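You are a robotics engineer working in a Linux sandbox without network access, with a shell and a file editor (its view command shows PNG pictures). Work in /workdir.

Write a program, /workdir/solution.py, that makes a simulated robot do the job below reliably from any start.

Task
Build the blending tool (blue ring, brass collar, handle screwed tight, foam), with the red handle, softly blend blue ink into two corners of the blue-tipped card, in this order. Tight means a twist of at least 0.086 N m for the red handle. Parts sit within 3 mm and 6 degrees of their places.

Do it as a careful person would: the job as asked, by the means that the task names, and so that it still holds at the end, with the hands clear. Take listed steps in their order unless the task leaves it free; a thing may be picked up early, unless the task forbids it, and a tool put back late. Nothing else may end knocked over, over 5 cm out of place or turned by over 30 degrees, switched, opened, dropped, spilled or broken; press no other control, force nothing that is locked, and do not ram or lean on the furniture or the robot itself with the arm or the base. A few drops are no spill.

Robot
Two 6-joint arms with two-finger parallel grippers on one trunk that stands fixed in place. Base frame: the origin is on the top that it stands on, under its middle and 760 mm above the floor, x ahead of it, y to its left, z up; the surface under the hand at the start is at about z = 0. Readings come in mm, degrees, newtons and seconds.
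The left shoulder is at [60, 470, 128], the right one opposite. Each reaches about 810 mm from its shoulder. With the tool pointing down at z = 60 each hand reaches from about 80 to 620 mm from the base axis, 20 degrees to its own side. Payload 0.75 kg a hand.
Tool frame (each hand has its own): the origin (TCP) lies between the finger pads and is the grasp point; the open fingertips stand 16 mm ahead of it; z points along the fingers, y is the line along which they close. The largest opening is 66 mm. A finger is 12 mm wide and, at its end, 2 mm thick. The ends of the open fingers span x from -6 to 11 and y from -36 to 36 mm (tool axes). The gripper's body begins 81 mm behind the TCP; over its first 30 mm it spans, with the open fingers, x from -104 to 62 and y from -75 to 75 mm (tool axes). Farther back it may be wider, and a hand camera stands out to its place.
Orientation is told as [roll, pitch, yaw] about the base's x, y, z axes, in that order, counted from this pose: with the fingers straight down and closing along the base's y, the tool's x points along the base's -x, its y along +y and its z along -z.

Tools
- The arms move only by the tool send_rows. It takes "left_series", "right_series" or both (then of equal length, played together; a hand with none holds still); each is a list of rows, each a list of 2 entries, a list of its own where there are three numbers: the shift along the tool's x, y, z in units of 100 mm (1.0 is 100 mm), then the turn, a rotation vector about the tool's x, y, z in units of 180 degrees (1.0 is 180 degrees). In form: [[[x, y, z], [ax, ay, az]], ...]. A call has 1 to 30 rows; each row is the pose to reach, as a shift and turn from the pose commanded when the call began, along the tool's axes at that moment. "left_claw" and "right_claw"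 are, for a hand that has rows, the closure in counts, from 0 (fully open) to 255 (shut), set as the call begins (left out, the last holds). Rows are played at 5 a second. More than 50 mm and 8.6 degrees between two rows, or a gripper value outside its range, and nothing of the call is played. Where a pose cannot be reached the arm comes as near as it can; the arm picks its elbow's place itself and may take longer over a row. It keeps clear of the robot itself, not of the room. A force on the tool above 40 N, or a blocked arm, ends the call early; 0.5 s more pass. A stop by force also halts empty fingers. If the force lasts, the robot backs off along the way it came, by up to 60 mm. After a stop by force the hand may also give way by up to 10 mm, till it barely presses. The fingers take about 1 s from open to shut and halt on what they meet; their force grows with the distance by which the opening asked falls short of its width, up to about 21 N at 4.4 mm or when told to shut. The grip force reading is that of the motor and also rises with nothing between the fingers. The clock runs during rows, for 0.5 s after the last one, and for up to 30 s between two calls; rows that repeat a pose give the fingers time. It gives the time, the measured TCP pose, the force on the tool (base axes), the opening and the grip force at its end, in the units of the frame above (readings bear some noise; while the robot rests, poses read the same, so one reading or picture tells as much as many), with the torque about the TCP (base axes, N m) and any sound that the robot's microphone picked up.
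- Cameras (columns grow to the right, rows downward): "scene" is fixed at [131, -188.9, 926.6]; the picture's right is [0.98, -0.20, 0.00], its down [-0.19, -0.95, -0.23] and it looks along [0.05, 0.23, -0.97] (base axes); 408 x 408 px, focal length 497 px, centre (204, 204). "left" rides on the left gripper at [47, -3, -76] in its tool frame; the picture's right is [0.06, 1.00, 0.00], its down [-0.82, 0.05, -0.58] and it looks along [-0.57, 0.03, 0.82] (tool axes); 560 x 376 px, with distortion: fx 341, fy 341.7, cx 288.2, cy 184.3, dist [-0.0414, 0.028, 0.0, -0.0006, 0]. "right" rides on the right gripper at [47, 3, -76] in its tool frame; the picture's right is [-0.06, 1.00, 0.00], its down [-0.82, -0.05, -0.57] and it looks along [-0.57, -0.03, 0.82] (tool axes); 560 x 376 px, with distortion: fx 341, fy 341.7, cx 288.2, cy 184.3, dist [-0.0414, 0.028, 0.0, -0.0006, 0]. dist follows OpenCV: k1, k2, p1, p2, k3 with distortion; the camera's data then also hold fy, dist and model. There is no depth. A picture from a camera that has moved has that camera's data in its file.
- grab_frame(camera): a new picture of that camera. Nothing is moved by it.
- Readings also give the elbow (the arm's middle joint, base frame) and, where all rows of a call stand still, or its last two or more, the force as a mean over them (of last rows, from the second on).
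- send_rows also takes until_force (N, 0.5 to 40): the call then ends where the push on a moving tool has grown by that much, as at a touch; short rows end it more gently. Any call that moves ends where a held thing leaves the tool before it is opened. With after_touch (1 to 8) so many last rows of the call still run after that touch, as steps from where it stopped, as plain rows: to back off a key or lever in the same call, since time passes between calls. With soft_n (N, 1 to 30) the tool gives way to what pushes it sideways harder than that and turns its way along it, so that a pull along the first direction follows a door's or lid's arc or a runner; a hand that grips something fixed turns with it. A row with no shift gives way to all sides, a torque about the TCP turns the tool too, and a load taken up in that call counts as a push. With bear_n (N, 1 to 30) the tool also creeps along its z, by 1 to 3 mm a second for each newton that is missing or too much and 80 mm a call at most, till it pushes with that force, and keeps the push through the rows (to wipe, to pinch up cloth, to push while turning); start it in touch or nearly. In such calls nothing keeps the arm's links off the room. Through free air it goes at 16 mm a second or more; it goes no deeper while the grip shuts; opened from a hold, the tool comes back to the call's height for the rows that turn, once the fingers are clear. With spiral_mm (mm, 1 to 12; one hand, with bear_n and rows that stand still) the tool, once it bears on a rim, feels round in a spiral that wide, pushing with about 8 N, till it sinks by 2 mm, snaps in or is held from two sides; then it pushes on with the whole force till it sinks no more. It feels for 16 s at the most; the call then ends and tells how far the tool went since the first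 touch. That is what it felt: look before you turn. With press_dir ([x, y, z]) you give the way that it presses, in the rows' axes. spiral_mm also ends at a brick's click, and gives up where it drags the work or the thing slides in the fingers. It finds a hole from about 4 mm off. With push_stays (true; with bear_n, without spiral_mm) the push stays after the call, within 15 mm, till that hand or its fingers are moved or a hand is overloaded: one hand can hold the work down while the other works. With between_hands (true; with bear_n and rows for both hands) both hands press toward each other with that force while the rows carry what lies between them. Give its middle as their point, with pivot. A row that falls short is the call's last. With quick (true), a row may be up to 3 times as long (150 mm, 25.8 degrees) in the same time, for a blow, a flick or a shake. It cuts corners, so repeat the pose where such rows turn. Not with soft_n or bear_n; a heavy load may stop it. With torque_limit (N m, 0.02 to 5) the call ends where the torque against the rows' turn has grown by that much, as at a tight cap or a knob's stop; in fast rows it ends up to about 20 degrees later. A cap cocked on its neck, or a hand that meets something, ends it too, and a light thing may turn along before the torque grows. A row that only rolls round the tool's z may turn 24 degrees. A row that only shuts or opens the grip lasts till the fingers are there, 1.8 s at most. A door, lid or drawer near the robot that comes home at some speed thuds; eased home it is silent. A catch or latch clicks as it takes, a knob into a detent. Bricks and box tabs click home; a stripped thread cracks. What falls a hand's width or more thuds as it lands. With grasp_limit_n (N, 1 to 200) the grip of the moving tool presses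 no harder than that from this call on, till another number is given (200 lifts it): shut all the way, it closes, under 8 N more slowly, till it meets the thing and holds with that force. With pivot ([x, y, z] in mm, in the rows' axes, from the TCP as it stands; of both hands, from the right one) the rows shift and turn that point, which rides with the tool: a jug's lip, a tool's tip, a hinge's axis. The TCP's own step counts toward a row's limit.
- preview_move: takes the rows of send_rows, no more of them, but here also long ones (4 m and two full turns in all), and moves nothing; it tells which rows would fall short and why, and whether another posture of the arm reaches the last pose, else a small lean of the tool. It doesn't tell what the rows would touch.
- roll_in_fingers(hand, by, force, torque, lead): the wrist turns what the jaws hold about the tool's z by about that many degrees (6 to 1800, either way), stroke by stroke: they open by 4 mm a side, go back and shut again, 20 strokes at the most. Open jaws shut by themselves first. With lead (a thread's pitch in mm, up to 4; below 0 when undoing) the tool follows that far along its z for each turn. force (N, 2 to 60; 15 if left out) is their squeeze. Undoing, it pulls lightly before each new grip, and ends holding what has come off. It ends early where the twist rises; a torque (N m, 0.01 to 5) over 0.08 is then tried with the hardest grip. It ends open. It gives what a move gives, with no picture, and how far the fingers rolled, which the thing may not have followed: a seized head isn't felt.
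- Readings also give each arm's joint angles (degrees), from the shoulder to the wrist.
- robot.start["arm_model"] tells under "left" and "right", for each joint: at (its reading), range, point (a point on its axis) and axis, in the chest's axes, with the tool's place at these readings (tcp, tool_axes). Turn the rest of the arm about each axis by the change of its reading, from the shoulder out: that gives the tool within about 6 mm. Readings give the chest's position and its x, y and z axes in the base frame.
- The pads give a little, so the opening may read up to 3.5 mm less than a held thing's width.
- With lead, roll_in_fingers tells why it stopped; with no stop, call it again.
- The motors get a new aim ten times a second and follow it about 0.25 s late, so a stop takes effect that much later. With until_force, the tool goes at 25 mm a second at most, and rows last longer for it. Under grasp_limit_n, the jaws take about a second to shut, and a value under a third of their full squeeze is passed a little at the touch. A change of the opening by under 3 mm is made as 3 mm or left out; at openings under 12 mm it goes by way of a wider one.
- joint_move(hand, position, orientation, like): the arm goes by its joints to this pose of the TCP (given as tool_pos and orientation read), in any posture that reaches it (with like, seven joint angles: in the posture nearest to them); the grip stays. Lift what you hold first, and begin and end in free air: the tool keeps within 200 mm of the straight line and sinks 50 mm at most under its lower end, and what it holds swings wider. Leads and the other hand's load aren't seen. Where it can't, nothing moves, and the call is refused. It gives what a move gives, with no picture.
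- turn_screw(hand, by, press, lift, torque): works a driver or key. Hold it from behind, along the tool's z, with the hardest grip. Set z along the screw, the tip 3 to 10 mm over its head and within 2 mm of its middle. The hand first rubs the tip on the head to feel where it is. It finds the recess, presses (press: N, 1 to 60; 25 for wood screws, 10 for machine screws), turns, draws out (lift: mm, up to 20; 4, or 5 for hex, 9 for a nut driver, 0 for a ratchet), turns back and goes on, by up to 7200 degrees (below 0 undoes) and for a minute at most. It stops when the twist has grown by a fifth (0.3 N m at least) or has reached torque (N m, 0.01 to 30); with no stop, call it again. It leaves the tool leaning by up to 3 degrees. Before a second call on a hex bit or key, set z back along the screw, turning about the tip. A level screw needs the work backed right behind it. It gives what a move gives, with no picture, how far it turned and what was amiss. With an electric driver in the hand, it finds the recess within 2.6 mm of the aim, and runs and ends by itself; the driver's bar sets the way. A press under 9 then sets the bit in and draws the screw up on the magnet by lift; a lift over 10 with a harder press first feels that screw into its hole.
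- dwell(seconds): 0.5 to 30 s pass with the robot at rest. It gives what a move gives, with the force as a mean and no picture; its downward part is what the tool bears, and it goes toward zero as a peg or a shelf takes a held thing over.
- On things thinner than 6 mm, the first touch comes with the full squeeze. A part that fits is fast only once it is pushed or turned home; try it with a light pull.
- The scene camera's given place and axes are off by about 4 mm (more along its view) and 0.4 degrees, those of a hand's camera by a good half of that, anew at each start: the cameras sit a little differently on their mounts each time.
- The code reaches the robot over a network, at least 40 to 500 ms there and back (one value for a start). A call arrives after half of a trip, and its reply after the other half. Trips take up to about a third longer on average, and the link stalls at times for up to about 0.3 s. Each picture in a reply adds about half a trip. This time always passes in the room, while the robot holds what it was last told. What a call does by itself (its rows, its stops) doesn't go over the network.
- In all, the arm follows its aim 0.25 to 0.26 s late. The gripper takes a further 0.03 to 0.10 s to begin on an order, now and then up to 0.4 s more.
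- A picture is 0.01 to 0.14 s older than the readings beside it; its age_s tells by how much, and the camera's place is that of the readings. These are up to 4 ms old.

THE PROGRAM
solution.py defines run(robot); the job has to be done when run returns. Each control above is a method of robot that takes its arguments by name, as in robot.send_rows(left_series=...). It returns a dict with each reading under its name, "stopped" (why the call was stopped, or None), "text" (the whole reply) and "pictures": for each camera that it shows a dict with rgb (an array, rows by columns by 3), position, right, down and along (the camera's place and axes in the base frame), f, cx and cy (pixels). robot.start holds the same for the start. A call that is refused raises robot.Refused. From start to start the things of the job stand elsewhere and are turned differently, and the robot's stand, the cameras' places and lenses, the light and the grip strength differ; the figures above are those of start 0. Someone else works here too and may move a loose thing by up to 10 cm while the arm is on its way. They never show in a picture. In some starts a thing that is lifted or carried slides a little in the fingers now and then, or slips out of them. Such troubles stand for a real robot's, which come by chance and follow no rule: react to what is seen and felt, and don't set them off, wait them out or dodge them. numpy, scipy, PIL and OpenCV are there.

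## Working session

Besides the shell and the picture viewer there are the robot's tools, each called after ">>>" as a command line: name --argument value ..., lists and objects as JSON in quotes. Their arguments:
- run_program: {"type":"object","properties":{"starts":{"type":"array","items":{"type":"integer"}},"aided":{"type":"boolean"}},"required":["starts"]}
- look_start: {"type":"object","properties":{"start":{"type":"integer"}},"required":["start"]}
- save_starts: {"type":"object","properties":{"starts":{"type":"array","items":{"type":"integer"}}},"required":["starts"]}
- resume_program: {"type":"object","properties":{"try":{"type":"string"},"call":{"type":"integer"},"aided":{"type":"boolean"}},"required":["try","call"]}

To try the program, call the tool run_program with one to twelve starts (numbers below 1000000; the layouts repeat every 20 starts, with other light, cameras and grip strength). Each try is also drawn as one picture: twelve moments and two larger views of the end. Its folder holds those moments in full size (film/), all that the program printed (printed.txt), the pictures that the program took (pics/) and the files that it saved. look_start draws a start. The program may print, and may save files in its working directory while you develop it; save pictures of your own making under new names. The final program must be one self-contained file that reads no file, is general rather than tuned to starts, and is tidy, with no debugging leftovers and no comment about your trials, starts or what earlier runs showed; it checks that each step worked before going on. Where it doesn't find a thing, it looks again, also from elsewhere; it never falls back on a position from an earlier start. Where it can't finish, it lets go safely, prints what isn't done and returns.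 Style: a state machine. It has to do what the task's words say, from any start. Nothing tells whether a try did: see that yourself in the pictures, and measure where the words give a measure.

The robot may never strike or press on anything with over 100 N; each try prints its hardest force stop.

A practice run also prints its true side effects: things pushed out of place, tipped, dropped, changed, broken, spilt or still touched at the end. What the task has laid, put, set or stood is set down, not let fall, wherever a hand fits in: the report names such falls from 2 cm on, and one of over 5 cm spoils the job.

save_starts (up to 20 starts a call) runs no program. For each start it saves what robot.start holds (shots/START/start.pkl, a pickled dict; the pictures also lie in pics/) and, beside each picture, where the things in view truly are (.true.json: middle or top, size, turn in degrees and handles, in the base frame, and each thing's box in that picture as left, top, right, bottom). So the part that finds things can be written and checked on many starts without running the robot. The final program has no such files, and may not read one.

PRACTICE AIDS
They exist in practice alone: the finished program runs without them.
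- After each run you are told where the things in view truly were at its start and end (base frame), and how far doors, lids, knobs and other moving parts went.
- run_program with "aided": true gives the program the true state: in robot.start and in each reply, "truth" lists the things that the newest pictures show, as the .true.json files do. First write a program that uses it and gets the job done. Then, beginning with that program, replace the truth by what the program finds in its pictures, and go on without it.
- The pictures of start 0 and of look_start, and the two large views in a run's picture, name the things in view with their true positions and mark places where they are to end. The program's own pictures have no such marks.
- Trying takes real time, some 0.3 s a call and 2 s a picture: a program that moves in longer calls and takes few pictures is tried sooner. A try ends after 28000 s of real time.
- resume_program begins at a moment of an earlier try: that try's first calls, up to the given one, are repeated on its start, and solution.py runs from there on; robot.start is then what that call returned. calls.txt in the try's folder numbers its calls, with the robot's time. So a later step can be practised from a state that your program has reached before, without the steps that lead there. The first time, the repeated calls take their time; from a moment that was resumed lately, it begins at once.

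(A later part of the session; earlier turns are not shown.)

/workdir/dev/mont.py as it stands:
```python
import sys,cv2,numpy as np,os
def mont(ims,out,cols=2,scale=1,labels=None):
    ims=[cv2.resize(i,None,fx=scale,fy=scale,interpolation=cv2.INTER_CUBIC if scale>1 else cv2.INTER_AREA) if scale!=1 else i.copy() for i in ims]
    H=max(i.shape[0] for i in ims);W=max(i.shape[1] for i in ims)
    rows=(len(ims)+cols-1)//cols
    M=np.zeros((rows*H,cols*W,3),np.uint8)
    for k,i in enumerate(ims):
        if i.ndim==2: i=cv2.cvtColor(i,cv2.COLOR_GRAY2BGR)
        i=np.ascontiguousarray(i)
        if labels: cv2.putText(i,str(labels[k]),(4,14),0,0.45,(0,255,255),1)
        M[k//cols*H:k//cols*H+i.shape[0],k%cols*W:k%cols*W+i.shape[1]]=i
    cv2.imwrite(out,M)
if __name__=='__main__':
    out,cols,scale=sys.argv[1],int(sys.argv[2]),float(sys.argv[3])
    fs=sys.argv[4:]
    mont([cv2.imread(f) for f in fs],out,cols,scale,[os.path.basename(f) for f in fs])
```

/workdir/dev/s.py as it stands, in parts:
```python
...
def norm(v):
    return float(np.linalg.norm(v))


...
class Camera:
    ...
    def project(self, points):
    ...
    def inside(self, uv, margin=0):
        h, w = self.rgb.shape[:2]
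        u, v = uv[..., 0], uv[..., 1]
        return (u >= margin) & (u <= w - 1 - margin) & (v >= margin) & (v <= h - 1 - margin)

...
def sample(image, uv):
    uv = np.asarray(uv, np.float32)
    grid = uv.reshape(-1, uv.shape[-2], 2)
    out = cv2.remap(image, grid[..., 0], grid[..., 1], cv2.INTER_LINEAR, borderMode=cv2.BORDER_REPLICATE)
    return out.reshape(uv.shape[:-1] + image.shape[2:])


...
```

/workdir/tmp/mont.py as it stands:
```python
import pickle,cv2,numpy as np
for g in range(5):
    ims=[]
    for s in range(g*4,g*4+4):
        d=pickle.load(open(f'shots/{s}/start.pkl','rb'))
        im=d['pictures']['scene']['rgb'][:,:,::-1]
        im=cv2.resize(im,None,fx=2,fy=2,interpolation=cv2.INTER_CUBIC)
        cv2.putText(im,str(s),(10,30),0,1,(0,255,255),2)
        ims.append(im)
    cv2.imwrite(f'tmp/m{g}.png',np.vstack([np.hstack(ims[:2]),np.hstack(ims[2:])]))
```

```bash
cd /workdir && cat src/20_arm.py src/30_calib.py
```

```text
# ---------------------------------------------------------------- the arms

class Chain:
    """The nominal kinematics of one arm."""
    JOINTS = [0, 1, 3, 4, 5, 6]

    def __init__(self, start, hand):
        model, chest = start["arm_model"][hand], np.array(start["chest position"])
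        self.home = np.radians(model["at"])[self.JOINTS]
        self.limits = np.radians(model["range"])[self.JOINTS]
        self.points = np.array(model["point"])[self.JOINTS] + chest
        self.axes = np.array([unit(model["axis"][j]) for j in self.JOINTS])
        self.tcp = np.array(model["tcp"]) + chest
        self.tool = nearest_rotation(np.array(model["tool_axes"]).T)

    def links(self, q):
        R, t, points, axes = np.eye(3), np.zeros(3), [], []
        for point, axis, angle in zip(self.points, self.axes, q - self.home):
            points.append(R @ point + t)
            axes.append(R @ axis)
            step = turn(axis * angle)
            t, R = t + R @ (point - step @ point), R @ step
        return R @ self.tcp + t, R @ self.tool, np.array(points), np.array(axes)

    def forward(self, q):
        return self.links(q)[:2]

    def jacobian(self, q):
        p, _, points, axes = self.links(q)
        return np.vstack([np.cross(axes, p - points).T, axes.T])

    def inverse(self, p, R, q):
        """Joint angles for a pose, searched from q; None if it is not reached."""
        q = np.array(q, float)
        for _ in range(40):
            now, axes_now, points, axes = self.links(q)
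            error = np.r_[p - now, 200 * turn_of(R @ axes_now.T)]
            if np.abs(error).max() < 0.005:
                return q
            J = np.vstack([np.cross(axes, now - points).T, 200 * axes.T])
            step = np.linalg.solve(J.T @ J + np.eye(6), J.T @ error)
            q += step * min(1.0, 0.3 / np.abs(step).max())
        return None


class Arm:
    """One arm, moved in true coordinates.

    `error` holds what the calibration found: the shift and turn of the arm's foot, the zero
    of each joint, and the shift and turn of the camera on its mount. Friction lets a joint
    trail its aim, so the aim is set ahead by the lag that the joint showed in that direction.
    """
    PLAY = np.radians([0.15, 0.8, 0.35, 0.18, 0.2, 0.2])
    ERROR_SPREAD = np.r_[10, 10, 3, np.radians([0.5, 0.5, 0.5, 1, 1, 1.5, 3, 3, 4]),
                         2, 2, 2, np.radians([0.3, 0.3, 0.3])]

    def __init__(self, robot, hand):
        self.robot, self.hand = robot, hand
        self.side = 1 if hand == "left" else -1
        self.chain = Chain(robot.start, hand)
        self.shoulder = self.chain.points[1]
        self.error = np.zeros(18)
        self.q = self.chain.home.copy()
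        self.read(robot.start)
        self.aim = self.q.copy()
        self.lag = np.array([-self.PLAY, self.PLAY])
        picture = robot.start["pictures"][hand]
        p, R = self.chain.forward(self.q)
        axes = nearest_rotation(np.array([picture["right"], picture["down"], picture["along"]]).T)
        self.mount = R.T @ (picture["position"] - p), R.T @ axes

    def read(self, reply):
        self.reply = reply
        rough = np.radians(reply[self.hand + "_joint angles"])[Chain.JOINTS]
        q = self.chain.inverse(np.array(reply[self.hand + "_tool_pos"]),
                               read_rotation(reply[self.hand + "_orientation"]), rough)
        self.q = rough if q is None or np.abs(q - rough).max() > 0.01 else q
        self.width = reply[self.hand + "_width"]

    def pose(self, q=None, error=None):
        """The true place and axes of the tool."""
        error = self.error if error is None else error
        p, R = self.chain.forward((self.q if q is None else q) + error[6:12])
        foot, lean = self.chain.points[0], turn(error[3:6])
        return lean @ (p - foot) + foot + error[:3], lean @ R

    def camera_pose(self, q, error=None):
        error = self.error if error is None else error
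        p, R = self.pose(q, error)
        return p + R @ (self.mount[0] + error[12:15]), R @ turn(error[15:]) @ self.mount[1]

    def solve(self, p, R, near):
        """Joint readings at which the tool truly has that pose, or None."""
        foot, lean = self.chain.points[0], turn(self.error[3:6])
        q = self.chain.inverse(lean.T @ (p - foot - self.error[:3]) + foot, lean.T @ R, near + self.error[6:12])
        return None if q is None else q - self.error[6:12]

    def leeway(self, q):
        """Degrees from the nearest joint limit; a stretched elbow counts as one."""
        limits = self.chain.limits
        return math.degrees(min((q - limits[:, 0]).min(), (limits[:, 1] - q).min(), q[2] - math.radians(14)))

    def posture(self, p, R):
        """The joint readings for a pose with the elbow up and the wrist unflipped, or None."""
        away = at_height(p - 200 * R[:, 2] - self.shoulder, 0)
        swing = math.radians(bearing(away)) * self.chain.axes[0][2]
        q = np.array([swing, 0.0, math.radians(90), 0.0, math.radians(90), 0.0])
        _, upright, _, axes = self.chain.links(q)
        tipped = turn(np.cross(upright[:, 2], R[:, 2])) @ upright
        q[5] = turn_of(R @ tipped.T) @ axes[5]
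        q = self.solve(p, R, q)
        if q is None:
            return None
        q[5] = (q[5] + math.pi) % (2 * math.pi) - math.pi
        return q if self.leeway(q) > 3 and q[4] > math.radians(8) else None

    def line(self, p, R, step=30.0, degrees=7.0, start=None):
        """Joint waypoints along a straight line to a pose; the wrist rolls the way its range allows."""
        q = self.q if start is None else start
        p0, R0 = self.pose(q)
        goal = self.posture(p, R)
        if goal is None:
            raise Trouble(f"the {self.hand} hand cannot reach {np.round(p)}")
        roll = goal[5] - q[5]
        unrolled = self.pose(goal - np.eye(6)[5] * roll)[1]
        w = turn_of(unrolled @ R0.T)
        spin = turn_of(unrolled.T @ self.pose(goal - np.eye(6)[5] * roll + np.eye(6)[5] * 0.1)[1]) * 10 * roll
        total = max(norm(w + R0 @ spin), norm(w + R @ spin))
        n = max(1, math.ceil(max(norm(p - p0) / step, math.degrees(total) / degrees)))
        path = []
        for k in range(1, n + 1):
            q = self.solve(p0 + (p - p0) * k / n, turn(w * k / n) @ R0 @ turn(spin * k / n), q)
            if q is None or self.leeway(q) < 1.5:
                raise Trouble(f"the {self.hand} hand has no way to {np.round(p)}")
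            path.append(q)
        return path

    def send(self, aims, rest=1, **options):
        """Play joint aims as rows, splitting steps that are too long for one row."""
        fine, last = [], self.aim
        for aim in aims:
            (p0, R0), (p1, R1) = self.chain.forward(last), self.chain.forward(aim)
            n = math.ceil(max(norm(p1 - p0) / 46, math.degrees(norm(turn_of(R0.T @ R1))) / 8.2, 1))
            fine += [last + (aim - last) * k / n for k in range(1, n + 1)]
            last = aim
        fine += [last] * rest
        for first in range(0, len(fine), 20):
            p0, R0 = self.chain.forward(self.aim)
            poses = [self.chain.forward(aim) for aim in fine[first:first + 20]]
            rows = [[(R0.T @ (p - p0) / 100).tolist(), (turn_of(R0.T @ R) / math.pi).tolist()] for p, R in poses]
            self.read(self.robot.send_rows(**{self.hand + "_series": rows}, **options))
            self.aim = fine[first:first + 20][-1].copy()
            if self.reply["stopped"]:
                self.aim = self.q.copy()
                raise Trouble(f"the {self.hand} hand was stopped: {self.reply['stopped']}")

    def follow(self, path, free=True, rest=1):
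        """Run along joint waypoints, leading each joint by its lag."""
        aims, last, lead, way = [], self.q, self.aim - self.q, np.zeros(6)
        for q in path:
            step = q - last
            way = np.where(np.abs(step) > 3e-4, np.sign(step), way)
            lead = np.where(way > 0, self.lag[1], np.where(way < 0, self.lag[0], lead))
            aims.append(q + lead)
            last = q
        before = self.q
        self.send(aims, rest)
        if free:
            self.learn_lag(way, self.q - before)

    def learn_lag(self, way, moved):
        seen = self.aim - self.q
        for j in np.nonzero((way != 0) & (np.abs(moved) > 0.002))[0]:
            k = int(way[j] > 0)
            change = np.clip(seen[j] - self.lag[k, j], -0.01, 0.01)
            self.lag[k, j] += 0.4 * change
            self.lag[1 - k, j] += 0.1 * change

    def move(self, p, R, step=30.0, degrees=7.0):
        self.follow(self.line(np.asarray(p, float), R, step, degrees))

    def miss(self, p, R, point=np.zeros(3)):
        """By how much a point of the tool misses its goal: sideways, in height, and in degrees."""
        now, axes = self.pose()
        d = now + axes @ point - p - R @ point
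        return norm(d[:2]), d[2], math.degrees(norm(turn_of(axes @ R.T)))

    def settle(self, p, R, side=0.5, height=1.0, point=np.zeros(3), tries=10):
        """Nudge the joints till the tool's point is within these millimetres of its goal."""
        goal = self.solve(np.asarray(p, float), R, self.q)
        for _ in range(tries):
            lateral, vertical, degrees = self.miss(p, R, point)
            if goal is None or (lateral <= side and abs(vertical) <= height and degrees < 1.0):
                break
            want = goal - self.q
            lever = np.maximum(np.linalg.norm(self.chain.jacobian(self.q)[:3], axis=0), 30)
            act = np.abs(want) * lever > 0.4 * side
            lead = self.aim - self.q
            middle, half = self.lag.mean(0), 0.4 * (self.lag[1] - self.lag[0])
            lead = np.where(want > 0, np.maximum(lead, middle + half), np.minimum(lead, middle - half))
            self.send([np.where(act, goal + lead, self.aim)])
        lateral, vertical, _ = self.miss(p, R, point)
        return lateral <= side and abs(vertical) <= height

    def claw(self, counts, rest=4, **options):
        self.send([self.aim], rest, **{self.hand + "_claw": int(counts)}, **options)


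# ---------------------------------------------------------------- calibration on the table's grain

CELL, GRID_ORIGIN, GRID_SHAPE = 1.5, np.array([20.0, -480.0]), (720, 380)


def table_colour(rgb):
    """Median log colour of the bare top: brightness, red over green, green over blue."""
    c = log_colour(blur(rgb.astype(np.float32), 1.0))[::3, ::3].reshape(-1, 3)
    brown = (c[:, 0] > 3.7) & (c[:, 0] < 5.2) & (c[:, 1] > 0.05) & (c[:, 1] < 0.55) & (np.abs(c[:, 2] - 0.22) < 0.28)
    return np.median(c[brown], 0) if brown.sum() > 50 else np.array([4.5, 0.25, 0.2])


def log_colour(rgb):
    g = np.log(rgb + 4.0)
    return np.stack([g.mean(-1), g[..., 0] - g[..., 1], g[..., 1] - g[..., 2]], -1)


class Grain:
    """The bare table top in one picture, seen from above and reduced to its fine pattern."""

    def __init__(self, camera):
        self.camera = camera
        rows, cols = np.mgrid[:GRID_SHAPE[0], :GRID_SHAPE[1]]
        points = np.stack([GRID_ORIGIN[0] + CELL * cols, GRID_ORIGIN[1] + CELL * rows, 0.0 * rows], -1)
        self.pattern = np.zeros(GRID_SHAPE + (3,), np.float32)
        self.bare = np.zeros(GRID_SHAPE, np.float32)
        ys, xs = np.nonzero(self.shown(points[::8, ::8])[0])
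        if len(ys):
            part = np.s_[max(8 * ys.min() - 8, 0):8 * ys.max() + 8, max(8 * xs.min() - 8, 0):8 * xs.max() + 8]
            self.pattern[part], self.bare[part] = self.extract(points[part])

    def shown(self, points):
        d = points - self.camera.p
        distance = np.linalg.norm(d, axis=-1)
        uv = self.camera.project(points)
        steep = (d @ self.camera.R[:, 2] > 0.4 * distance) & (self.camera.p[2] > 0.42 * distance)
        return self.camera.inside(uv, 3) & steep, uv, distance

    def extract(self, points):
        shown, uv, distance = self.shown(points)
        image = self.camera.rgb.astype(np.float32)
        top, pixels = sample(image, uv), CELL * self.camera.K[0, 0] / distance
        for limit, sigma in ((1.5, 0.9), (3.0, 1.8)):
            top = np.where((pixels > limit)[..., None], sample(blur(image, sigma), uv), top)
        colour = log_colour(top).astype(np.float32)
        smooth = blur(colour, 0.8)
        bare = shown & (np.abs(smooth - table_colour(self.camera.rgb)) < [0.5, 0.15, 0.16]).all(-1)
        weight = bare.astype(np.float32)
        bare &= np.abs(smooth[..., 0] - blur(smooth[..., 0] * weight, 10) / (blur(weight, 10) + 1e-3)) < 0.25
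        weight = cv2.erode(bare.astype(np.float32), np.ones((5, 5)))
        colour *= weight[..., None] * np.float32([1.0, 1.5, 1.2])
        fine, coarse = (blur(colour, s) / (blur(weight, s)[..., None] + 1e-3) for s in (1.1, 4.0))
        pattern = (fine - coarse) * weight[..., None]
        power = blur((pattern ** 2).sum(-1), 8) / (blur(weight, 8) + 1e-3)
        return pattern / np.sqrt(power + 1e-5)[..., None], weight

    def match(self, other, half, reach, most=90):
        """Pairs of table points, in this view and the other, that show the same patch of grain."""
        n, pairs = half + reach, []
        box = (2 * half + 1,) * 2
        good = (cv2.blur(self.bare, box) > 0.55) & (cv2.blur(other.bare, box) > 0.5)
        good[:n], good[-n - 1:], good[:, :n], good[:, -n - 1:] = False, False, False, False
        step = max(9, int(math.sqrt(good.sum() / most)))
        power = (other.pattern ** 2).sum(-1)
        offsets = np.mgrid[-half:half + 1, -half:half + 1][::-1]
        for y, x in np.argwhere(good[::step, ::step]) * step:
            near, wide = np.s_[y - half:y + half + 1, x - half:x + half + 1], np.s_[y - n:y + n + 1, x - n:x + n + 1]
            own = (self.pattern[near] ** 2).sum() + 1e-6
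            score = cv2.matchTemplate(other.pattern[wide], self.pattern[near], cv2.TM_CCORR)
            score /= np.sqrt(own * np.maximum(cv2.matchTemplate(power[wide], self.bare[near], cv2.TM_CCORR), own / 2))
            _, best, _, (i, j) = cv2.minMaxLoc(score)
            if best < 0.3 or not (0 < i < 2 * reach and 0 < j < 2 * reach):
                continue
            shift = np.array([i + peak_offset(*score[j, i - 1:i + 2]), j + peak_offset(*score[j - 1:j + 2, i])]) - reach
            middle = np.array([x, y]) + (offsets * self.bare[near]).sum((1, 2)) / self.bare[near].sum()
            pairs.append(np.r_[GRID_ORIGIN + CELL * middle, 0, GRID_ORIGIN + CELL * (middle + shift), 0])
        return np.array(pairs).reshape(-1, 2, 3)

    def rays(self, points):
        return (points - self.camera.p) @ self.camera.R


def peak_offset(before, peak, after):
    return 0.5 * (before - after) / np.minimum(before - 2 * peak + after, -1e-9)


class View:
    """A picture of the calibration, with the joint readings that belong to it."""

    def __init__(self, picture, arm=None, q=None):
        self.picture, self.arm, self.q, self.grain = picture, arm, q, None


class Calibration:
    """Fits the errors of both arms and of the scene camera so that all views agree on the table's grain."""
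    SCENE_SPREAD = np.r_[4, 4, 6, np.radians([0.4, 0.4, 0.4])]

    def __init__(self, arms, scene_picture):
        self.arms, self.scene_error = arms, np.zeros(6)
        self.spread = np.r_[Arm.ERROR_SPREAD, Arm.ERROR_SPREAD, self.SCENE_SPREAD]
        self.views, self.links, self.information = [View(scene_picture)], [], np.eye(42)

    def state(self):
        return np.r_[self.arms[0].error, self.arms[1].error, self.scene_error] / self.spread

    def adopt(self, state):
        self.arms[0].error, self.arms[1].error, self.scene_error = np.split(state * self.spread, [18, 36])

    def columns(self, view):
        return range(36, 42) if view.arm is None else range(18) if view.arm is self.arms[0] else range(18, 36)

    def place(self, view, state):
        error = (state * self.spread)[self.columns(view)]
        if view.arm is not None:
            return view.arm.camera_pose(view.q, error)
        picture = view.picture
        axes = nearest_rotation(np.array([picture["right"], picture["down"], picture["along"]]).T)
        return picture["position"] + error[:3], turn(error[3:]) @ axes

    def camera(self, view):
        return Camera(view.picture, *self.place(view, self.state()))

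    def grain(self, view):
        camera = self.camera(view)
        old = view.grain and view.grain.camera
        if not old or norm(old.p - camera.p) + camera.p[2] * norm(turn_of(old.R @ camera.R.T)) > 2.5:
            view.grain = Grain(camera)
        return view.grain

    def sensitivity(self, view, state):
        """A view's place and axes, and how they change with the state."""
        p, R = self.place(view, state)
        change = np.zeros((6, 42))
        for k in self.columns(view):
            p1, R1 = self.place(view, state + 1e-3 * np.eye(42)[k])
            D = R1 @ R.T
            change[:, k] = np.r_[p1 - p, D[2, 1], D[0, 2], D[1, 0]] * 1e3
        return p, R, change

    @staticmethod
    def ground(rays, p, R, change):
        """Where rays meet the table, and how that changes with the state."""
        d = rays @ R.T
        d *= -p[2] / d[:, 2:]
        slide = np.eye(3)[:2] - (d[:, :2] / d[:, 2:])[:, :, None] * UP
        swing = np.cross(np.eye(3)[None], d[:, None]).transpose(0, 2, 1)
        return (p + d)[:, :2], slide @ change[:3] + slide @ swing @ change[3:]

    def gaps(self, link, places):
        (a, Ja), (b, Jb) = (self.ground(rays, *places[id(view)]) for view, rays in link)
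        return a - b, Ja - Jb

    def fit(self, tolerance, rounds=3):
        state = self.state()
        for _ in range(rounds):
            places = {id(view): self.sensitivity(view, state) for view in self.views}
            H, g = np.eye(42), state.copy()
            for link in self.links:
                gap, J = self.gaps(link, places)
                noise = 0.9 if link[1][0].arm is None else 0.45
                weight = np.repeat((1 + (gap ** 2).sum(1) / tolerance ** 2) ** -2.0, 2) / noise ** 2
                weight *= min(0.3, 15 / len(gap))
                J = J.reshape(-1, 42)
                H, g = H + J.T @ (J * weight[:, None]), g + J.T @ (weight * gap.ravel())
            state = state - np.linalg.solve(H, g)
            self.information = H
        self.adopt(state)

    def consensus(self, links):
        """Shift the state to where most of these rough matches agree."""
        state = self.state()
        places = {id(view): self.sensitivity(view, state) for view in self.views}
        gap, J = (np.concatenate(part) for part in zip(*(self.gaps(link, places) for link in links)))
        spread = np.linalg.inv(self.information)
        rng, best = np.random.default_rng(0), (-1e9, None)
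        for _ in range(500):
            chosen = rng.choice(len(gap), 3, replace=False)
            A = J[chosen].reshape(6, 42)
            step = -spread @ A.T @ np.linalg.solve(A @ spread @ A.T + 3 * np.eye(6), gap[chosen].ravel())
            score = np.exp(-((gap + J @ step) ** 2).sum(1) / 15).sum() - 0.05 * step @ self.information @ step
            if score > best[0]:
                best = score, step
        self.adopt(state + best[1])

    def doubt(self, view):
        """How far, in mm, the table may lie from where the present state puts it in this view."""
        p, R, change = self.sensitivity(view, self.state())
        rays = np.array([[-0.5, -0.4, 1], [0.5, -0.4, 1], [0, 0.1, 1]])
        scene = self.sensitivity(self.views[0], self.state())
        spots, J = self.ground(rays, p, R, change)
        J = J - self.ground((np.c_[spots, np.zeros(3)] - scene[0]) @ scene[1], *scene)[1]
        J = J.reshape(-1, 42)
        return math.sqrt(np.diag(J @ np.linalg.solve(self.information, J.T)).max())

    def add(self, view):
        """Take a hand's view into the fit; returns the number of matches that agree."""
        own = self.grain(view)
        overlap = [(own.bare * self.grain(other).bare).sum() for other in self.views]
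        order = [k for k in np.argsort(overlap)[::-1] if k > 0]
        foreign = [k for k in order if self.views[k].arm is not view.arm]
        partners = [self.views[k] for k in dict.fromkeys([0] + order[:2] + foreign[:1]) if overlap[k] > 1500]
        doubt, kept, before = self.doubt(view), list(self.links), self.state()
        self.views.append(view)
        stages = [(16, 30, 5.0)] * (doubt > 3.5) + [(14, 9, 2.0)] * (doubt > 0.8) + [(12, 4, 0.9)]
        for half, reach, tolerance in stages:
            links = []
            for other in partners:
                own, theirs = self.grain(view), self.grain(other)
                pairs = own.match(theirs, half, reach)
                if len(pairs) >= 6:
                    links.append(((view, own.rays(pairs[:, 0])), (other, theirs.rays(pairs[:, 1]))))
            if not links:
                break
            if reach > 4:
                self.consensus(links)
            self.links = kept + links
            self.fit(tolerance)
        places = {id(other): self.sensitivity(other, self.state()) for other in partners + [view]}
        gaps = np.concatenate([np.linalg.norm(self.gaps(link, places)[0], axis=1) for link in links] + [[]])
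        agreeing = int((gaps < 1.2).sum())
        if agreeing < max(12, 0.5 * len(gaps)):
            self.views.pop()
            self.links = kept
            self.adopt(before)
            self.fit(0.9, 1)
            return 0
        return agreeing
```

```bash
cd /workdir && cat src/40_fit.py dev/viz.py dev/rec.py dev/e3.py tmp/a9.py tmp/a10.py
```

```text
# ---------------------------------------------------------------- fitting turned parts to pictures

class Shape:
    """A turned part: its outline as (height, radius) points, from foot to top, about its middle.

    `rims` are circles that show as edges: (height, radius, way the adjoining flat faces, whether
    the rim also bounds an outer wall).
    """

    def __init__(self, outline, rims):
        self.outline, self.rims = np.array(outline, float), rims
        self.radius = self.outline[:, 1].max()
        self.half = np.abs(self.outline[:, 0]).max()

    def contour(self, centre, axis, eye, silhouette):
        """Points of the edges seen from the eye, the way each runs, and the way out of the part."""
        view = eye - centre
        across = view - (view @ axis) * axis
        reach = max(norm(across), 1e-6)
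        e1 = across / reach if reach > 1e-6 else unit(np.cross(axis, [0.6, 0.8, 0]))
        e2 = np.cross(axis, e1)
        points, runs, outs = [], [], []
        for height, radius, face, wall in self.rims:
            phi = (np.arange(36) + 0.5) * math.pi / 18 if radius > 5 else (np.arange(12) + 0.5) * math.pi / 6
            radial = np.outer(np.cos(phi), e1) + np.outer(np.sin(phi), e2)
            face_seen = face * (view @ axis - height) > 0
            wall_seen = reach * np.cos(phi) > radius
            if silhouette:
                seen = (wall_seen != face_seen) & wall
            else:
                seen = (wall_seen & wall) | face_seen
            points.append((centre + height * axis + radius * radial)[seen])
            runs.append(np.cross(axis, radial)[seen])
            outs.append((radial + wall * face * axis)[seen])
        for (h0, r0), (h1, r1) in zip(self.outline[:-1], self.outline[1:]):
            length = math.hypot(h1 - h0, r1 - r0)
            n_radial, n_axial = (h1 - h0) / length, (r0 - r1) / length
            count = max(1, round(length / 2.5))
            for t in (np.arange(count) + 0.5) / count:
                h, r = h0 + t * (h1 - h0), r0 + t * (r1 - r0)
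                cos = (r * n_radial - n_axial * (view @ axis - h)) / (n_radial * reach)
                if abs(cos) < 0.98:
                    radial = cos * e1 + np.outer([1, -1], math.sqrt(1 - cos * cos) * e2)
                    normal = n_radial * radial + n_axial * axis
                    spot = centre + h * axis + r * radial
                    points.append(spot)
                    runs.append(np.cross(normal, (eye - spot) / norm(view)))
                    outs.append(normal)
        return np.concatenate(points), np.concatenate(runs), np.concatenate(outs)


def washer(radius, height, hole=0.0):
    rims = [(s * height / 2, radius, s, True) for s in (-1, 1)]
    rims += [(s * height / 2, hole, s, False) for s in (-1, 1) if hole]
    return Shape([(-height / 2, radius), (height / 2, radius)], rims)


class Shot(Camera):
    """A hand camera's picture; knows which of its pixels the fingers hide."""

    def __init__(self, picture, arm, q, width):
        super().__init__(picture, *arm.camera_pose(q))
        self.tool = arm.pose(q)
        self.image = blur(self.rgb.astype(np.float32), 0.7)
        self.free = np.ones(self.rgb.shape[:2], np.uint8)
        p, R = self.tool
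        for side in (-1, 1):
            corners = [(x, side * (width / 2 + y), z) for z, xs, ys in
                       ((17.5, (-4.5, 9.5), (-0.5, 3.5)), (-8, (-14, 15), (0, 16)), (-35, (-25, 20), (0, 28)))
                       for x in xs for y in ys]
            outline = cv2.convexHull(self.project(p + np.array(corners) @ R.T).astype(np.int32))
            cv2.fillConvexPoly(self.free, outline, 0)
        self.free = cv2.erode(self.free, np.ones((5, 5))).astype(np.float32)
        self.maps = {}


class Fit:
    """Where a part lies: its middle, its axis, and the share of its edges that the pictures confirm."""

    def __init__(self, centre, axis=UP, support=0.0):
        self.centre, self.axis, self.support = np.array(centre, float), unit(axis), support

    @property
    def tilt(self):
        return angle_between(self.axis, UP * (1 if self.axis[2] >= 0 else -1))


def edge_offsets(shot, shape, fit, window, likeness=None):
    """For each contour point in view: its image normal and how many pixels off the picture's edge lies."""
    points, runs, outs = shape.contour(fit.centre, fit.axis, shot.p, likeness is not None)
    uv = shot.project(points)
    along = shot.project(points + 0.1 * runs) - uv
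    normal = np.stack([along[:, 1], -along[:, 0]], -1) / (np.linalg.norm(along, axis=1, keepdims=True) + 1e-9)
    normal *= np.where(((shot.project(points + 0.1 * outs) - uv) * normal).sum(1) < 0, -1, 1)[:, None]
    steps = np.arange(-window - 1.5, window + 1.6, 0.5)
    lines = uv[:, None] + steps[:, None] * normal[:, None]
    seen = shot.inside(uv, 3) & (sample(shot.free, uv[None])[0] > 0.5)
    if not seen.any():
        return points[:0], normal[:0], np.zeros(0), np.zeros(0), len(points)
    lines = lines[seen]
    if likeness is None:
        profile = sample(shot.image, lines)
        slope = np.linalg.norm(profile[:, 2:] - profile[:, :-2], axis=-1) / (6 + 0.03 * profile[:, 1:-1].sum(-1) / 3)
    else:
        profile = sample(likeness, lines)
        slope = np.maximum(profile[:, :-2] - profile[:, 2:], 0) / 0.1
    slope *= sample(shot.free, lines)[:, 1:-1]
    steps = steps[1:-1]
    peaks = (slope[:, 1:-1] >= slope[:, :-2]) & (slope[:, 1:-1] > slope[:, 2:])
    best = 1 + np.argmax(peaks * np.sqrt(slope[:, 1:-1]) * np.exp(-0.7 * (steps[1:-1] / window) ** 2), axis=1)
    k = np.arange(len(best))
    offset = steps[best] + 0.5 * np.clip(peak_offset(slope[k, best - 1], slope[k, best], slope[k, best + 1]), -1, 1)
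    return points[seen], normal[seen], offset, np.clip(slope[k, best] - 0.3, 0, 1) * peaks[k, best - 1], len(points)


def refine(shots, shape, fit, windows, likeness=None, spread=(10, 10, 10, 30)):
    """Move a fit onto the edges in the shots; `spread` is how far (mm, degrees) it may stray from the start."""
    start, fit = fit, Fit(fit.centre, fit.axis)
    prior = 1 / np.r_[spread[:3], [math.radians(spread[3])] * 3] ** 2
    for window in windows:
        H = np.diag(prior)
        g = prior * np.r_[start.centre - fit.centre, np.cross(fit.axis, start.axis)]
        agree, seen, total = 0.0, 0, 0
        for shot in shots:
            pixels = max(2.0, window * shot.scale(fit.centre))
            points, normal, offset, strength, count = edge_offsets(
                shot, shape, fit, pixels, likeness and likeness(shot))
            total += count
            if not len(points):
                continue
            uv = shot.project(points)
            shift = np.stack([((shot.project(points + 0.1 * e) - uv) * normal).sum(1) * 10 for e in np.eye(3)], -1)
            J = np.c_[shift, np.cross(points - fit.centre, shift)]
            weight = strength / (1 + (offset / (0.35 * pixels)) ** 2) / max(1.0, 0.3 * pixels) ** 2
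            H, g = H + J.T @ (J * weight[:, None]), g + J.T @ (weight * offset)
            agree += (strength * np.exp(-0.5 * (offset / (0.5 + 0.25 * shot.scale(fit.centre))) ** 2)).sum()
            seen += len(points)
        step = np.linalg.solve(H, g)
        fit = Fit(fit.centre + step[:3], turn(step[3:]) @ fit.axis, agree / max(seen, 0.6 * total))
    return fit

from mont import mont
def overlay(shot,items,size=45,z=4,sil=False):
    c=shot.project(items[0][1].centre); r=size*shot.scale(items[0][1].centre)/2; S=z*60
    k=S/(2*r); M=np.array([[k,0,S/2-k*c[0]],[0,k,S/2-k*c[1]]])
    im=cv2.warpAffine(np.ascontiguousarray(shot.rgb[:,:,::-1]),M,(S,S),flags=cv2.INTER_CUBIC)
    for shape,fit in items:
        for u in shot.project(shape.contour(fit.centre,fit.axis,shot.p,sil)[0]):
            v=M@np.r_[u,1]; cv2.circle(im,(int(round(v[0])),int(round(v[1]))),1,(0,255,0),-1)
    return im
def replay(run,ncal=8):
    import pickle
    L=pickle.load(open(f'runs/{run}/log.pkl','rb'))
    class Rb: start=L[0][2]
    arms=[Arm(Rb,'left'),Arm(Rb,'right')]; A=dict(left=arms[0],right=arms[1]); V={'left':[],'right':[]}; T={}; cal=None
    for n,kw,o in L:
        for t in o.get('truth',[]): T.setdefault(t['name'],t)
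        if 'left_tool_pos' in o:
            for a in arms:a.read(o)
        if n=='start': continue
        for c,p in o.get('pictures',{}).items():
            if c=='scene': cal=cal or Calibration(arms,p)
            else: v=View(p,A[c],A[c].q.copy()); v.width=A[c].width; V[c].append(v)
    return L,A,V,T,cal

import pickle, time
class Rec:
    """dev wrapper: logs every call"""
    def __init__(s,robot):
        s._r=robot; s.start=robot.start; s.Refused=robot.Refused; s.log=[('start',{},robot.start)]; s.notes={}
    def __getattr__(s,name):
        f=getattr(s._r,name)
        def g(**kw):
            o=f(**kw); s.log.append((name,kw,{k:v for k,v in o.items() if k!='text' or name not in('send_rows','grab_frame')})); return o
        return g
    def note(s,*a): s.log.append(('note',a,{}))
    def truth(s):
        T={}
        for n,k,o in s.log:
            for t in o.get('truth',[]): T[t['name']]=t
        return T
    def save(s): pickle.dump(s.log,open('log.pkl','wb'))
np.set_printoptions(precision=2,suppress=True,linewidth=200)
def run(robot):
    robot=Rec(robot)
    try: main(robot)
    finally: robot.save()
def calib(robot,L,R,cal,hands=('right','left')):
    for a,c in((R,np.array([260,-130,0])),(L,np.array([260,110,0]))):
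        if a.hand not in hands: continue
        for dx,dy,z,yaw,lean,side in[(-40,0,220,0,-15,0),(-20,-60,180,45,0,0),(-20,60,170,-45,-10,0),(60,60,130,-110,-25,0),(40,-60,120,110,15,0),(0,0,130,20,-10,28),(0,0,130,-20,-10,-28),(-40,0,110,0,25,0)]:
            p=c+[dx,dy,z]; Q=turn(heading(yaw)*math.radians(side))@tool_pose(yaw,lean)
            try: a.move(p,Q)
            except Trouble as e: print(e); continue
            v=View(robot.grab_frame(camera=a.hand)['pictures'][a.hand],a,a.q.copy())
            print(a.hand,cal.add(v),end='; ')
        a.move([300,a.side*480,280],tool_pose(0))
        print(a.error[:3],np.degrees(a.error[3:12]),a.error[12:15],np.degrees(a.lag))
def main(robot):
    L,R=Arm(robot,'left'),Arm(robot,'right')
    for a in(L,R): a.move([300,a.side*480,280],tool_pose(0))
    cal=Calibration([L,R],robot.grab_frame(camera='scene')['pictures']['scene'])
    calib(robot,L,R,cal)
    rng=np.random.default_rng(0)
    for k in range(10):
        p=np.array([rng.uniform(170,380),rng.uniform(-280,0),110]);Q=tool_pose(rng.uniform(-60,60))
        R.move(p+[0,0,30],Q); R.move(p,Q,step=10); m0=R.miss(p,Q); n=len(robot.log)
        ok=R.settle(p,Q,0.3,1.5); m1=R.miss(p,Q); n=len(robot.log)-n
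        R.read(robot.dwell(seconds=1.0)); m2=R.miss(p,Q); s=''
        for dz in(4,8,12,30):
            R.move(p-[0,0,dz],Q,step=4); s+=' %.1f/%.1f'%R.miss(p-[0,0,dz],Q)[:2]
        print('servo',np.array(m0),ok,n,np.array(m1),np.array(m2),s)
    # press
    p=np.array([400,-170,16.]);Q=tool_pose(0)
    R.move(p+[0,0,80],Q);R.claw(255);R.move(p+[0,0,10],Q,step=10);R.settle(p+[0,0,10],Q)
    last=R.q.copy()
    for dz in [6,3,0,-3,-6,-10,-15,-20,-25,-30,-35]:
        g=R.solve(p+[0,0,dz],Q,R.q); R.send([R.aim+g-last],3); last=g
        print('press',dz,R.pose()[0]-p,R.reply['right_ft_force'],R.reply['right_moment'],np.degrees(R.aim-R.q))
    R.move(p+[0,0,100],Q); R.claw(0)
    # look at the left gripper
    L.move([280,120,140],tool_pose(0))
    R.move([280,-170,170],tool_pose(90,60)); robot.note('look',L.pose(),R.camera_pose(R.q)); robot.grab_frame(camera='right')
    L.move([280,120,140],tool_pose(90)); robot.note('look',L.pose(),R.camera_pose(R.q)); robot.grab_frame(camera='right')
    L.move([280,120,140],tool_pose(-90)); robot.note('look',L.pose(),R.camera_pose(R.q)); robot.grab_frame(camera='right')
    L.claw(170); L.move([280,120,140],tool_pose(-45)); robot.note('look',L.pose(),R.camera_pose(R.q)); robot.grab_frame(camera='right')
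    for c in(0,50,100,150,200,255):
        L.claw(c,6); print(c,L.width,L.reply['left_grasp_force'],end='; ')
import sys; sys.path.insert(0,'dev')
from s import *; import pickle,time
np.set_printoptions(precision=2,suppress=True,linewidth=200)
L,A,V,T,cal=replay('004_start0')
for k in [0,1,2,3,16,17,18,20,5,7,9,22,24]: cal.add(V['right'][k])
err=A['right'].error.copy()
S=[Shot(v.picture,A['right'],v.q,v.width) for v in V['right'][:26]]
L,A,V,T2,_=replay('003_start0'); A['right'].error=err
S2=[Shot(v.picture,A['right'],v.q,v.width) for v in V['right']]
for s in S+S2: s.picture=None
pickle.dump((S,S2,T),open('tmp/shots0.pkl','wb'))
import sys; sys.path.insert(0,'dev')
from s import *; import pickle,time
np.set_printoptions(precision=2,suppress=True,linewidth=200)
S,S2,T=pickle.load(open('tmp/shots0.pkl','rb'))
ims=[]
def head(r=15.5,h=18,ch=1): return Shape([(0,r),(h-ch,r)],[(0,r,-1,True),(h-ch,r,1,True)])
W=(4,4,3,2,1,.7,.5,.5)
def vis(c): return [s for s in S2+S if s.inside(s.project(c),25) and s.free[tuple(s.project(c)[::-1].astype(int))]>0 and norm(s.p-c)<260]
for name,mk,p0 in[('blue ring',washer,[12.2,8,2.8]),('brass collar',washer,[9.3,8,2.8]),('fresh foam disc',washer,[16,6]),('wooden head',head,[15.5,18])]:
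    c=np.array(T[name]['centre'])+[2,2,0]
    if name=='wooden head': c[2]=0
    sh=vis(c); f=refine(sh,mk(*p0),Fit(c),W); print(name,len(sh),f.centre,T[name]['centre'],f.axis,round(f.support,2))
    p=list(p0)
    for it in range(2):
      for j in range(len(p)):
        ds=np.arange(-1,1.01,.125)*(1 if j!=1 else 2); sc=[refine(sh,mk(*(p[:j]+[p[j]+d]+p[j+1:])),f,(.7,.5,.5)).support for d in ds]
        p[j]+=ds[np.argmax(sc)]; f=refine(sh,mk(*p),f,(.7,.5,.5))
    print('   ',p,f.centre,f.axis,f.support)
    print('   single',np.array([refine([s],mk(*p),f,(1,.7,.5,.5),spread=(5,5,.01,.01)).centre-f.centre for s in sh])[:,:2].std(0))
    sh.sort(key=lambda s:norm(s.p-c)); ims+=[overlay(s,[(mk(*p),f)],40 if 'head' not in name else 70,5) for s in sh[:3]]
mont(ims,'tmp/a.png',6)
```

View /workdir/start0/pics/000_scene.png

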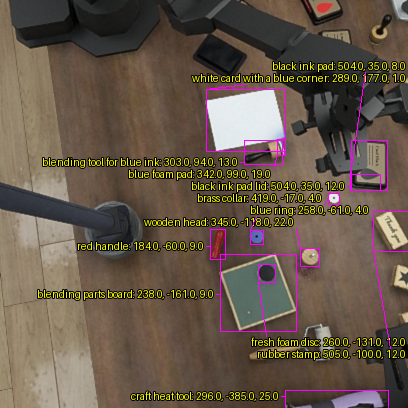

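```bash
cd /workdir && sed -i 's/agree \/ max(seen, 0.6 \* total))/agree \/ max(seen, 0.6 * total, 1))/' src/40_fit.py && cat src/*.py dev/viz.py > dev/s.py && sed -i 's/+\[2,2,0\]/+[2,6,0]/; s/<260\]/<330]/' tmp/a10.py && time python tmp/a10.py
```

```text
blue ring 13 [259.77 -54.99   4.3 ] [258.0, -61.0, 4.0] [-0.04 -0.04  1.  ] 0.82
    [np.float64(12.45), np.float64(8.0), np.float64(2.675)] [259.82 -55.04   4.22] [-0.02 -0.01  1.  ] 0.8942490032910839
   single [0.18 0.18]
brass collar 6 [420.67 -10.85   3.96] [419.0, -17.0, 4.0] [-0.04 -0.03  1.  ] 0.86
    [np.float64(9.55), np.float64(7.75), np.float64(2.175)] [420.73 -10.78   3.94] [-0.02 -0.02  1.  ] 0.9288837439147392
   single [0.25 0.09]
fresh foam disc 13 [ 262.19 -125.58   11.26] [260.0, -131.0, 12.0] [0.05 0.01 1.  ] 0.71
    [np.float64(15.375), np.float64(5.25)] [ 261.78 -125.67   12.32] [-0.03 -0.01  1.  ] 0.8539007862727969
   single [0.2  0.22]
wooden head 16 [ 347.31 -111.89    0.74] [345.0, -118.0, 22.0] [-0.01 -0.01  1.  ] 0.78
    [np.float64(15.375), np.float64(19.0)] [ 347.45 -111.96    0.05] [-0.03 -0.    1.  ] 0.8030839341571218
   single [0.28 0.22]
real	0m12.042s
user	0m11.572s
sys	0m0.388s
```

View /workdir/tmp/a.png

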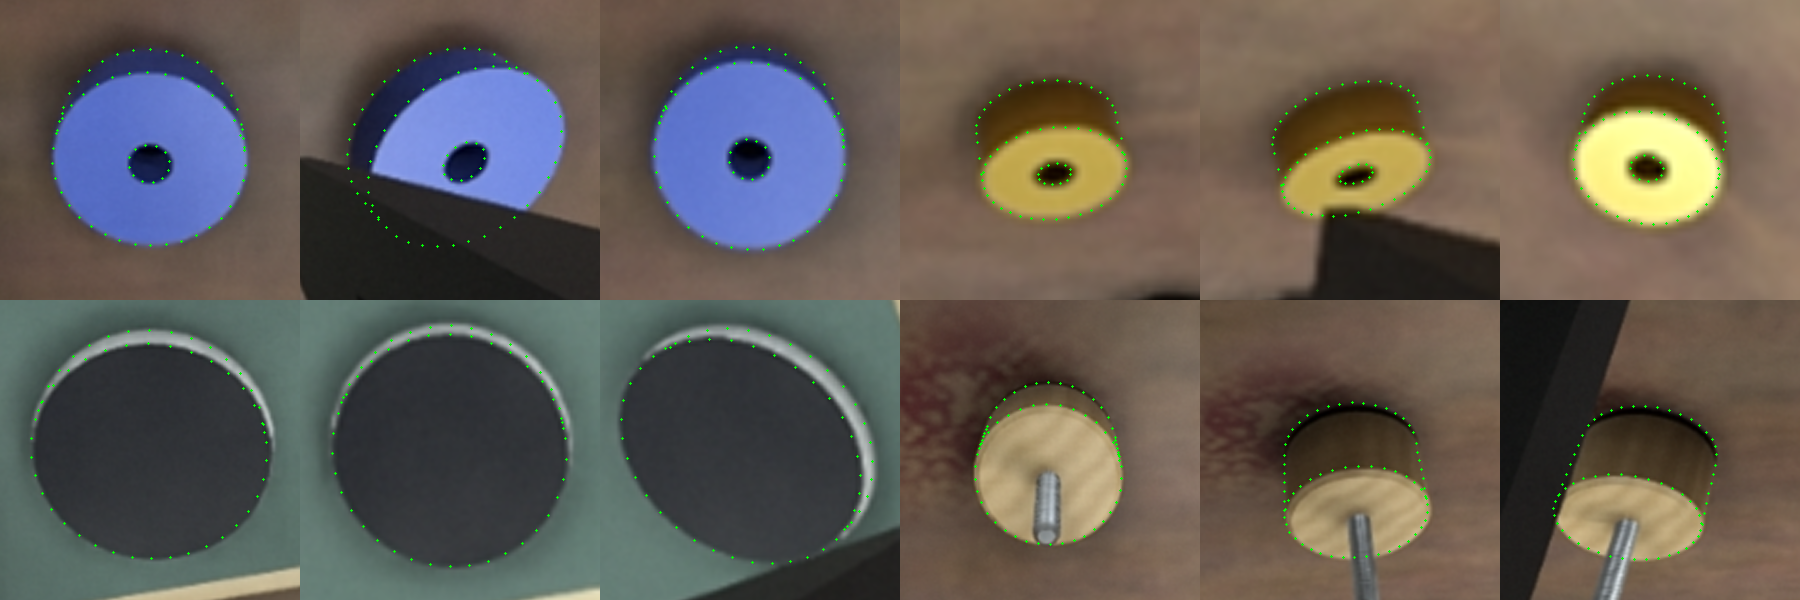

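```bash
cd /workdir && cat > tmp/a11.py <<'E'
import sys; sys.path.insert(0,'dev')
from s import *; import pickle,time
np.set_printoptions(precision=2,suppress=True,linewidth=200)
S,S2,T=pickle.load(open('tmp/shots0.pkl','rb'))
for k in T: print(k,{a:b for a,b in T[k].items() if a not in('name','box')})
c=np.array(T['red handle']['centre'])+[2,6,0]
sh=[s for s in S2+S if s.inside(s.project(c),45) and s.free[tuple(s.project(c)[::-1].astype(int))]>0 and norm(s.p-c)<260]
sh.sort(key=lambda s:norm(s.p-c))
ims=[]
for s in sh[:8]:
    g=np.mgrid[-40:40:.2,-40:40:.2]
    P=np.stack([c[0]-g[0],c[1]-g[1],0*g[0]+9],-1)
    ims.append(sample(s.rgb[:,:,::-1].copy(),s.project(P))); print(s.p-c)
mont(ims,'tmp/a.png',4)
E
python tmp/a11.py
```

```text
wooden head {'centre': [345.0, -118.0, 22.0], 'size': [31.0, 31.0, 43.0], 'yaw': -4.0, 'tilt': 0, 'foot_top_z': [0.0, 43.0]}
blue ring {'centre': [258.0, -61.0, 4.0], 'size': [25.0, 24.0, 8.0], 'yaw': 131.0, 'tilt': 0, 'foot_top_z': [0.0, 8.0]}
brass collar {'centre': [419.0, -17.0, 4.0], 'size': [19.0, 18.0, 8.0], 'yaw': -79.0, 'tilt': 0, 'foot_top_z': [0.0, 8.0]}
fresh foam disc {'centre': [260.0, -131.0, 12.0], 'size': [32.0, 32.0, 6.0], 'yaw': -83.0, 'tilt': 180, 'foot_top_z': [9.0, 15.0]}
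red handle {'centre': [184.0, -60.0, 9.0], 'size': [19.0, 19.0, 56.0], 'yaw': 156.0, 'tilt': 89, 'foot_top_z': [-4.0, 22.0]}
white card with a blue corner {'centre': [289.0, 177.0, 1.0], 'corners': [[359.0, 122.0, 0.0], [359.0, 230.0, 0.0], [220.0, 231.0, 0.0], [219.0, 123.0, 0.0]], 'top_z': 1.0, 'own_corners': [[220.0, 231.0, 0.0], [219.0, 123.0, 0.0], [359.0, 122.0, 0.0], [359.0, 230.0, 0.0]], 'lies_open': 1.0}
blue foam pad {'centre': [342.0, 99.0, 19.0], 'size': [32.0, 32.0, 6.0], 'yaw': -84.0, 'tilt': 81, 'foot_top_z': [0.0, 37.0]}
blending tool for blue ink {'centre': [303.0, 94.0, 13.0], 'size': [31.0, 31.0, 72.0], 'yaw': -84.0, 'tilt': 99, 'foot_top_z': [-10.0, 35.0]}
black ink pad lid {'centre': [504.0, 35.0, 12.0], 'size': [96.0, 69.0, 14.0], 'yaw': -106.0, 'tilt': 0, 'foot_top_z': [5.0, 19.0]}
black ink pad {'centre': [504.0, 35.0, 8.0], 'size': [96.0, 69.0, 16.0], 'yaw': -106.0, 'tilt': 0, 'foot_top_z': [0.0, 16.0]}
teal ink pad lid {'centre': [500.0, 160.0, 12.0], 'size': [96.0, 69.0, 14.0], 'yaw': -87.0, 'tilt': 0, 'foot_top_z': [5.0, 19.0]}
rubber stamp {'centre': [505.0, -100.0, 12.0], 'size': [66.0, 32.0, 24.0], 'yaw': -76.0, 'tilt': 0, 'foot_top_z': [0.0, 24.0]}
teal ink pad {'centre': [500.0, 160.0, 8.0], 'size': [96.0, 69.0, 16.0], 'yaw': -87.0, 'tilt': 0, 'foot_top_z': [0.0, 16.0]}
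heat tool switch {'centre': [355.0, -386.0, 55.0], 'moves': 'turns', 'axis': [0.0, -1.0, -0.01], 'pivot': [355.0, -386.0, 52.0], 'now': -12.0, 'shut_open': [-12.0, 12.0]}
blending parts board {'centre': [238.0, -161.0, 9.0], 'size': [110.0, 110.0, 17.0], 'yaw': 97.0, 'tilt': 0, 'foot_top_z': [0.0, 17.0]}
craft heat tool {'centre': [296.0, -385.0, 25.0], 'size': [60.0, 204.0, 53.0], 'yaw': -90.0, 'tilt': 1, 'foot_top_z': [-2.0, 52.0]}
blue ink pad lid {'centre': [343.0, 385.0, 7.0], 'size': [96.0, 69.0, 14.0], 'yaw': -49.0, 'tilt': 0, 'foot_top_z': [0.0, 14.0]}
blue ink pad {'centre': [267.0, 321.0, 8.0], 'size': [96.0, 69.0, 16.0], 'yaw': -44.0, 'tilt': 0, 'foot_top_z': [0.0, 16.0]}
rubber roller {'centre': [335.0, -270.0, 16.0], 'moves': 'turns', 'axis': [0.0, -1.0, 0.0], 'pivot': [335.0, -270.0, 16.0], 'now': 1.8, 'shut_open': [0.0, 360.0]}
ink roller {'centre': [267.0, -270.0, 7.0], 'size': [62.0, 137.0, 18.0], 'yaw': -90.0, 'tilt': 2, 'foot_top_z': [-4.0, 18.0]}
red ink pad lid {'centre': [500.0, 405.0, 12.0], 'size': [96.0, 69.0, 14.0], 'yaw': -79.0, 'tilt': 0, 'foot_top_z': [5.0, 19.0]}
red ink pad {'centre': [500.0, 405.0, 8.0], 'size': [96.0, 69.0, 16.0], 'yaw': -79.0, 'tilt': 0, 'foot_top_z': [0.0, 16.0]}
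flower stamp {'centre': [505.0, -270.0, 12.0], 'size': [46.0, 46.0, 24.0], 'yaw': -80.0, 'tilt': 0, 'foot_top_z': [0.0, 24.0]}
embosser die {'centre': [310.0, -590.0, 23.0], 'moves': 'slides', 'axis': [0.0, 0.0, -1.0], 'now': -0.0, 'shut_open': [0.0, 8.0]}
seal embosser {'centre': [287.0, -590.0, 43.0], 'size': [128.0, 205.0, 86.0], 'yaw': -90.0, 'tilt': 0, 'foot_top_z': [0.0, 86.0]}
star stamp {'centre': [505.0, -190.0, 12.0], 'size': [38.0, 38.0, 24.0], 'yaw': -117.0, 'tilt': 0, 'foot_top_z': [0.0, 24.0]}
craft heat tool cord {'centre': [521.0, -447.0, 8.0], 'corners': [[660.0, -460.0, 59.0], [531.0, -306.0, 3.0], [412.0, -385.0, 27.0], [472.0, -551.0, 3.0]], 'top_z': 59.0}
yellow ink pad lid {'centre': [504.0, 282.0, 12.0], 'size': [96.0, 69.0, 14.0], 'yaw': -97.0, 'tilt': 0, 'foot_top_z': [5.0, 19.0]}
yellow ink pad {'centre': [504.0, 282.0, 8.0], 'size': [96.0, 69.0, 16.0], 'yaw': -97.0, 'tilt': 0, 'foot_top_z': [0.0, 16.0]}
blank white card {'centre': [275.0, 525.0, 1.0], 'corners': [[348.0, 475.0, 0.0], [342.0, 583.0, 0.0], [203.0, 575.0, 0.0], [208.0, 467.0, 0.0]], 'top_z': 1.0, 'own_corners': [[203.0, 575.0, 0.0], [208.0, 467.0, 0.0], [348.0, 475.0, 0.0], [342.0, 583.0, 0.0]], 'lies_open': 1.0}
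embosser lever {'centre': [267.0, -590.0, 115.0], 'handles': [[234.0, -590.0, 137.0]], 'moves': 'turns', 'axis': [0.0, -1.0, 0.0], 'pivot': [324.0, -590.0, 77.0], 'now': -0.0, 'shut_open': [0.0, 33.0]}
white gift tag blank {'centre': [435.0, 530.0, 1.0], 'corners': [[480.0, 552.0, 0.0], [396.0, 561.0, 0.0], [390.0, 508.0, 0.0], [475.0, 499.0, 0.0]], 'top_z': 1.0, 'own_corners': [[396.0, 561.0, 0.0], [390.0, 508.0, 0.0], [475.0, 499.0, 0.0], [480.0, 552.0, 0.0]], 'lies_open': 1.0}
cream card {'centre': [270.0, 665.0, 1.0], 'corners': [[342.0, 716.0, 0.0], [202.0, 721.0, 0.0], [198.0, 613.0, 0.0], [338.0, 609.0, 0.0]], 'top_z': 1.0, 'own_corners': [[202.0, 721.0, 0.0], [198.0, 613.0, 0.0], [338.0, 609.0, 0.0], [342.0, 716.0, 0.0]], 'lies_open': 1.0}
kraft gift tag blank {'centre': [432.0, 620.0, 1.0], 'corners': [[477.0, 597.0, 0.0], [472.0, 650.0, 0.0], [387.0, 643.0, 0.0], [392.0, 589.0, 0.0]], 'top_z': 1.0, 'own_corners': [[387.0, 643.0, 0.0], [392.0, 589.0, 0.0], [477.0, 597.0, 0.0], [472.0, 650.0, 0.0]], 'lies_open': 1.0}
[-53.33   8.83 108.65]
[-54.56   4.76 159.94]
```

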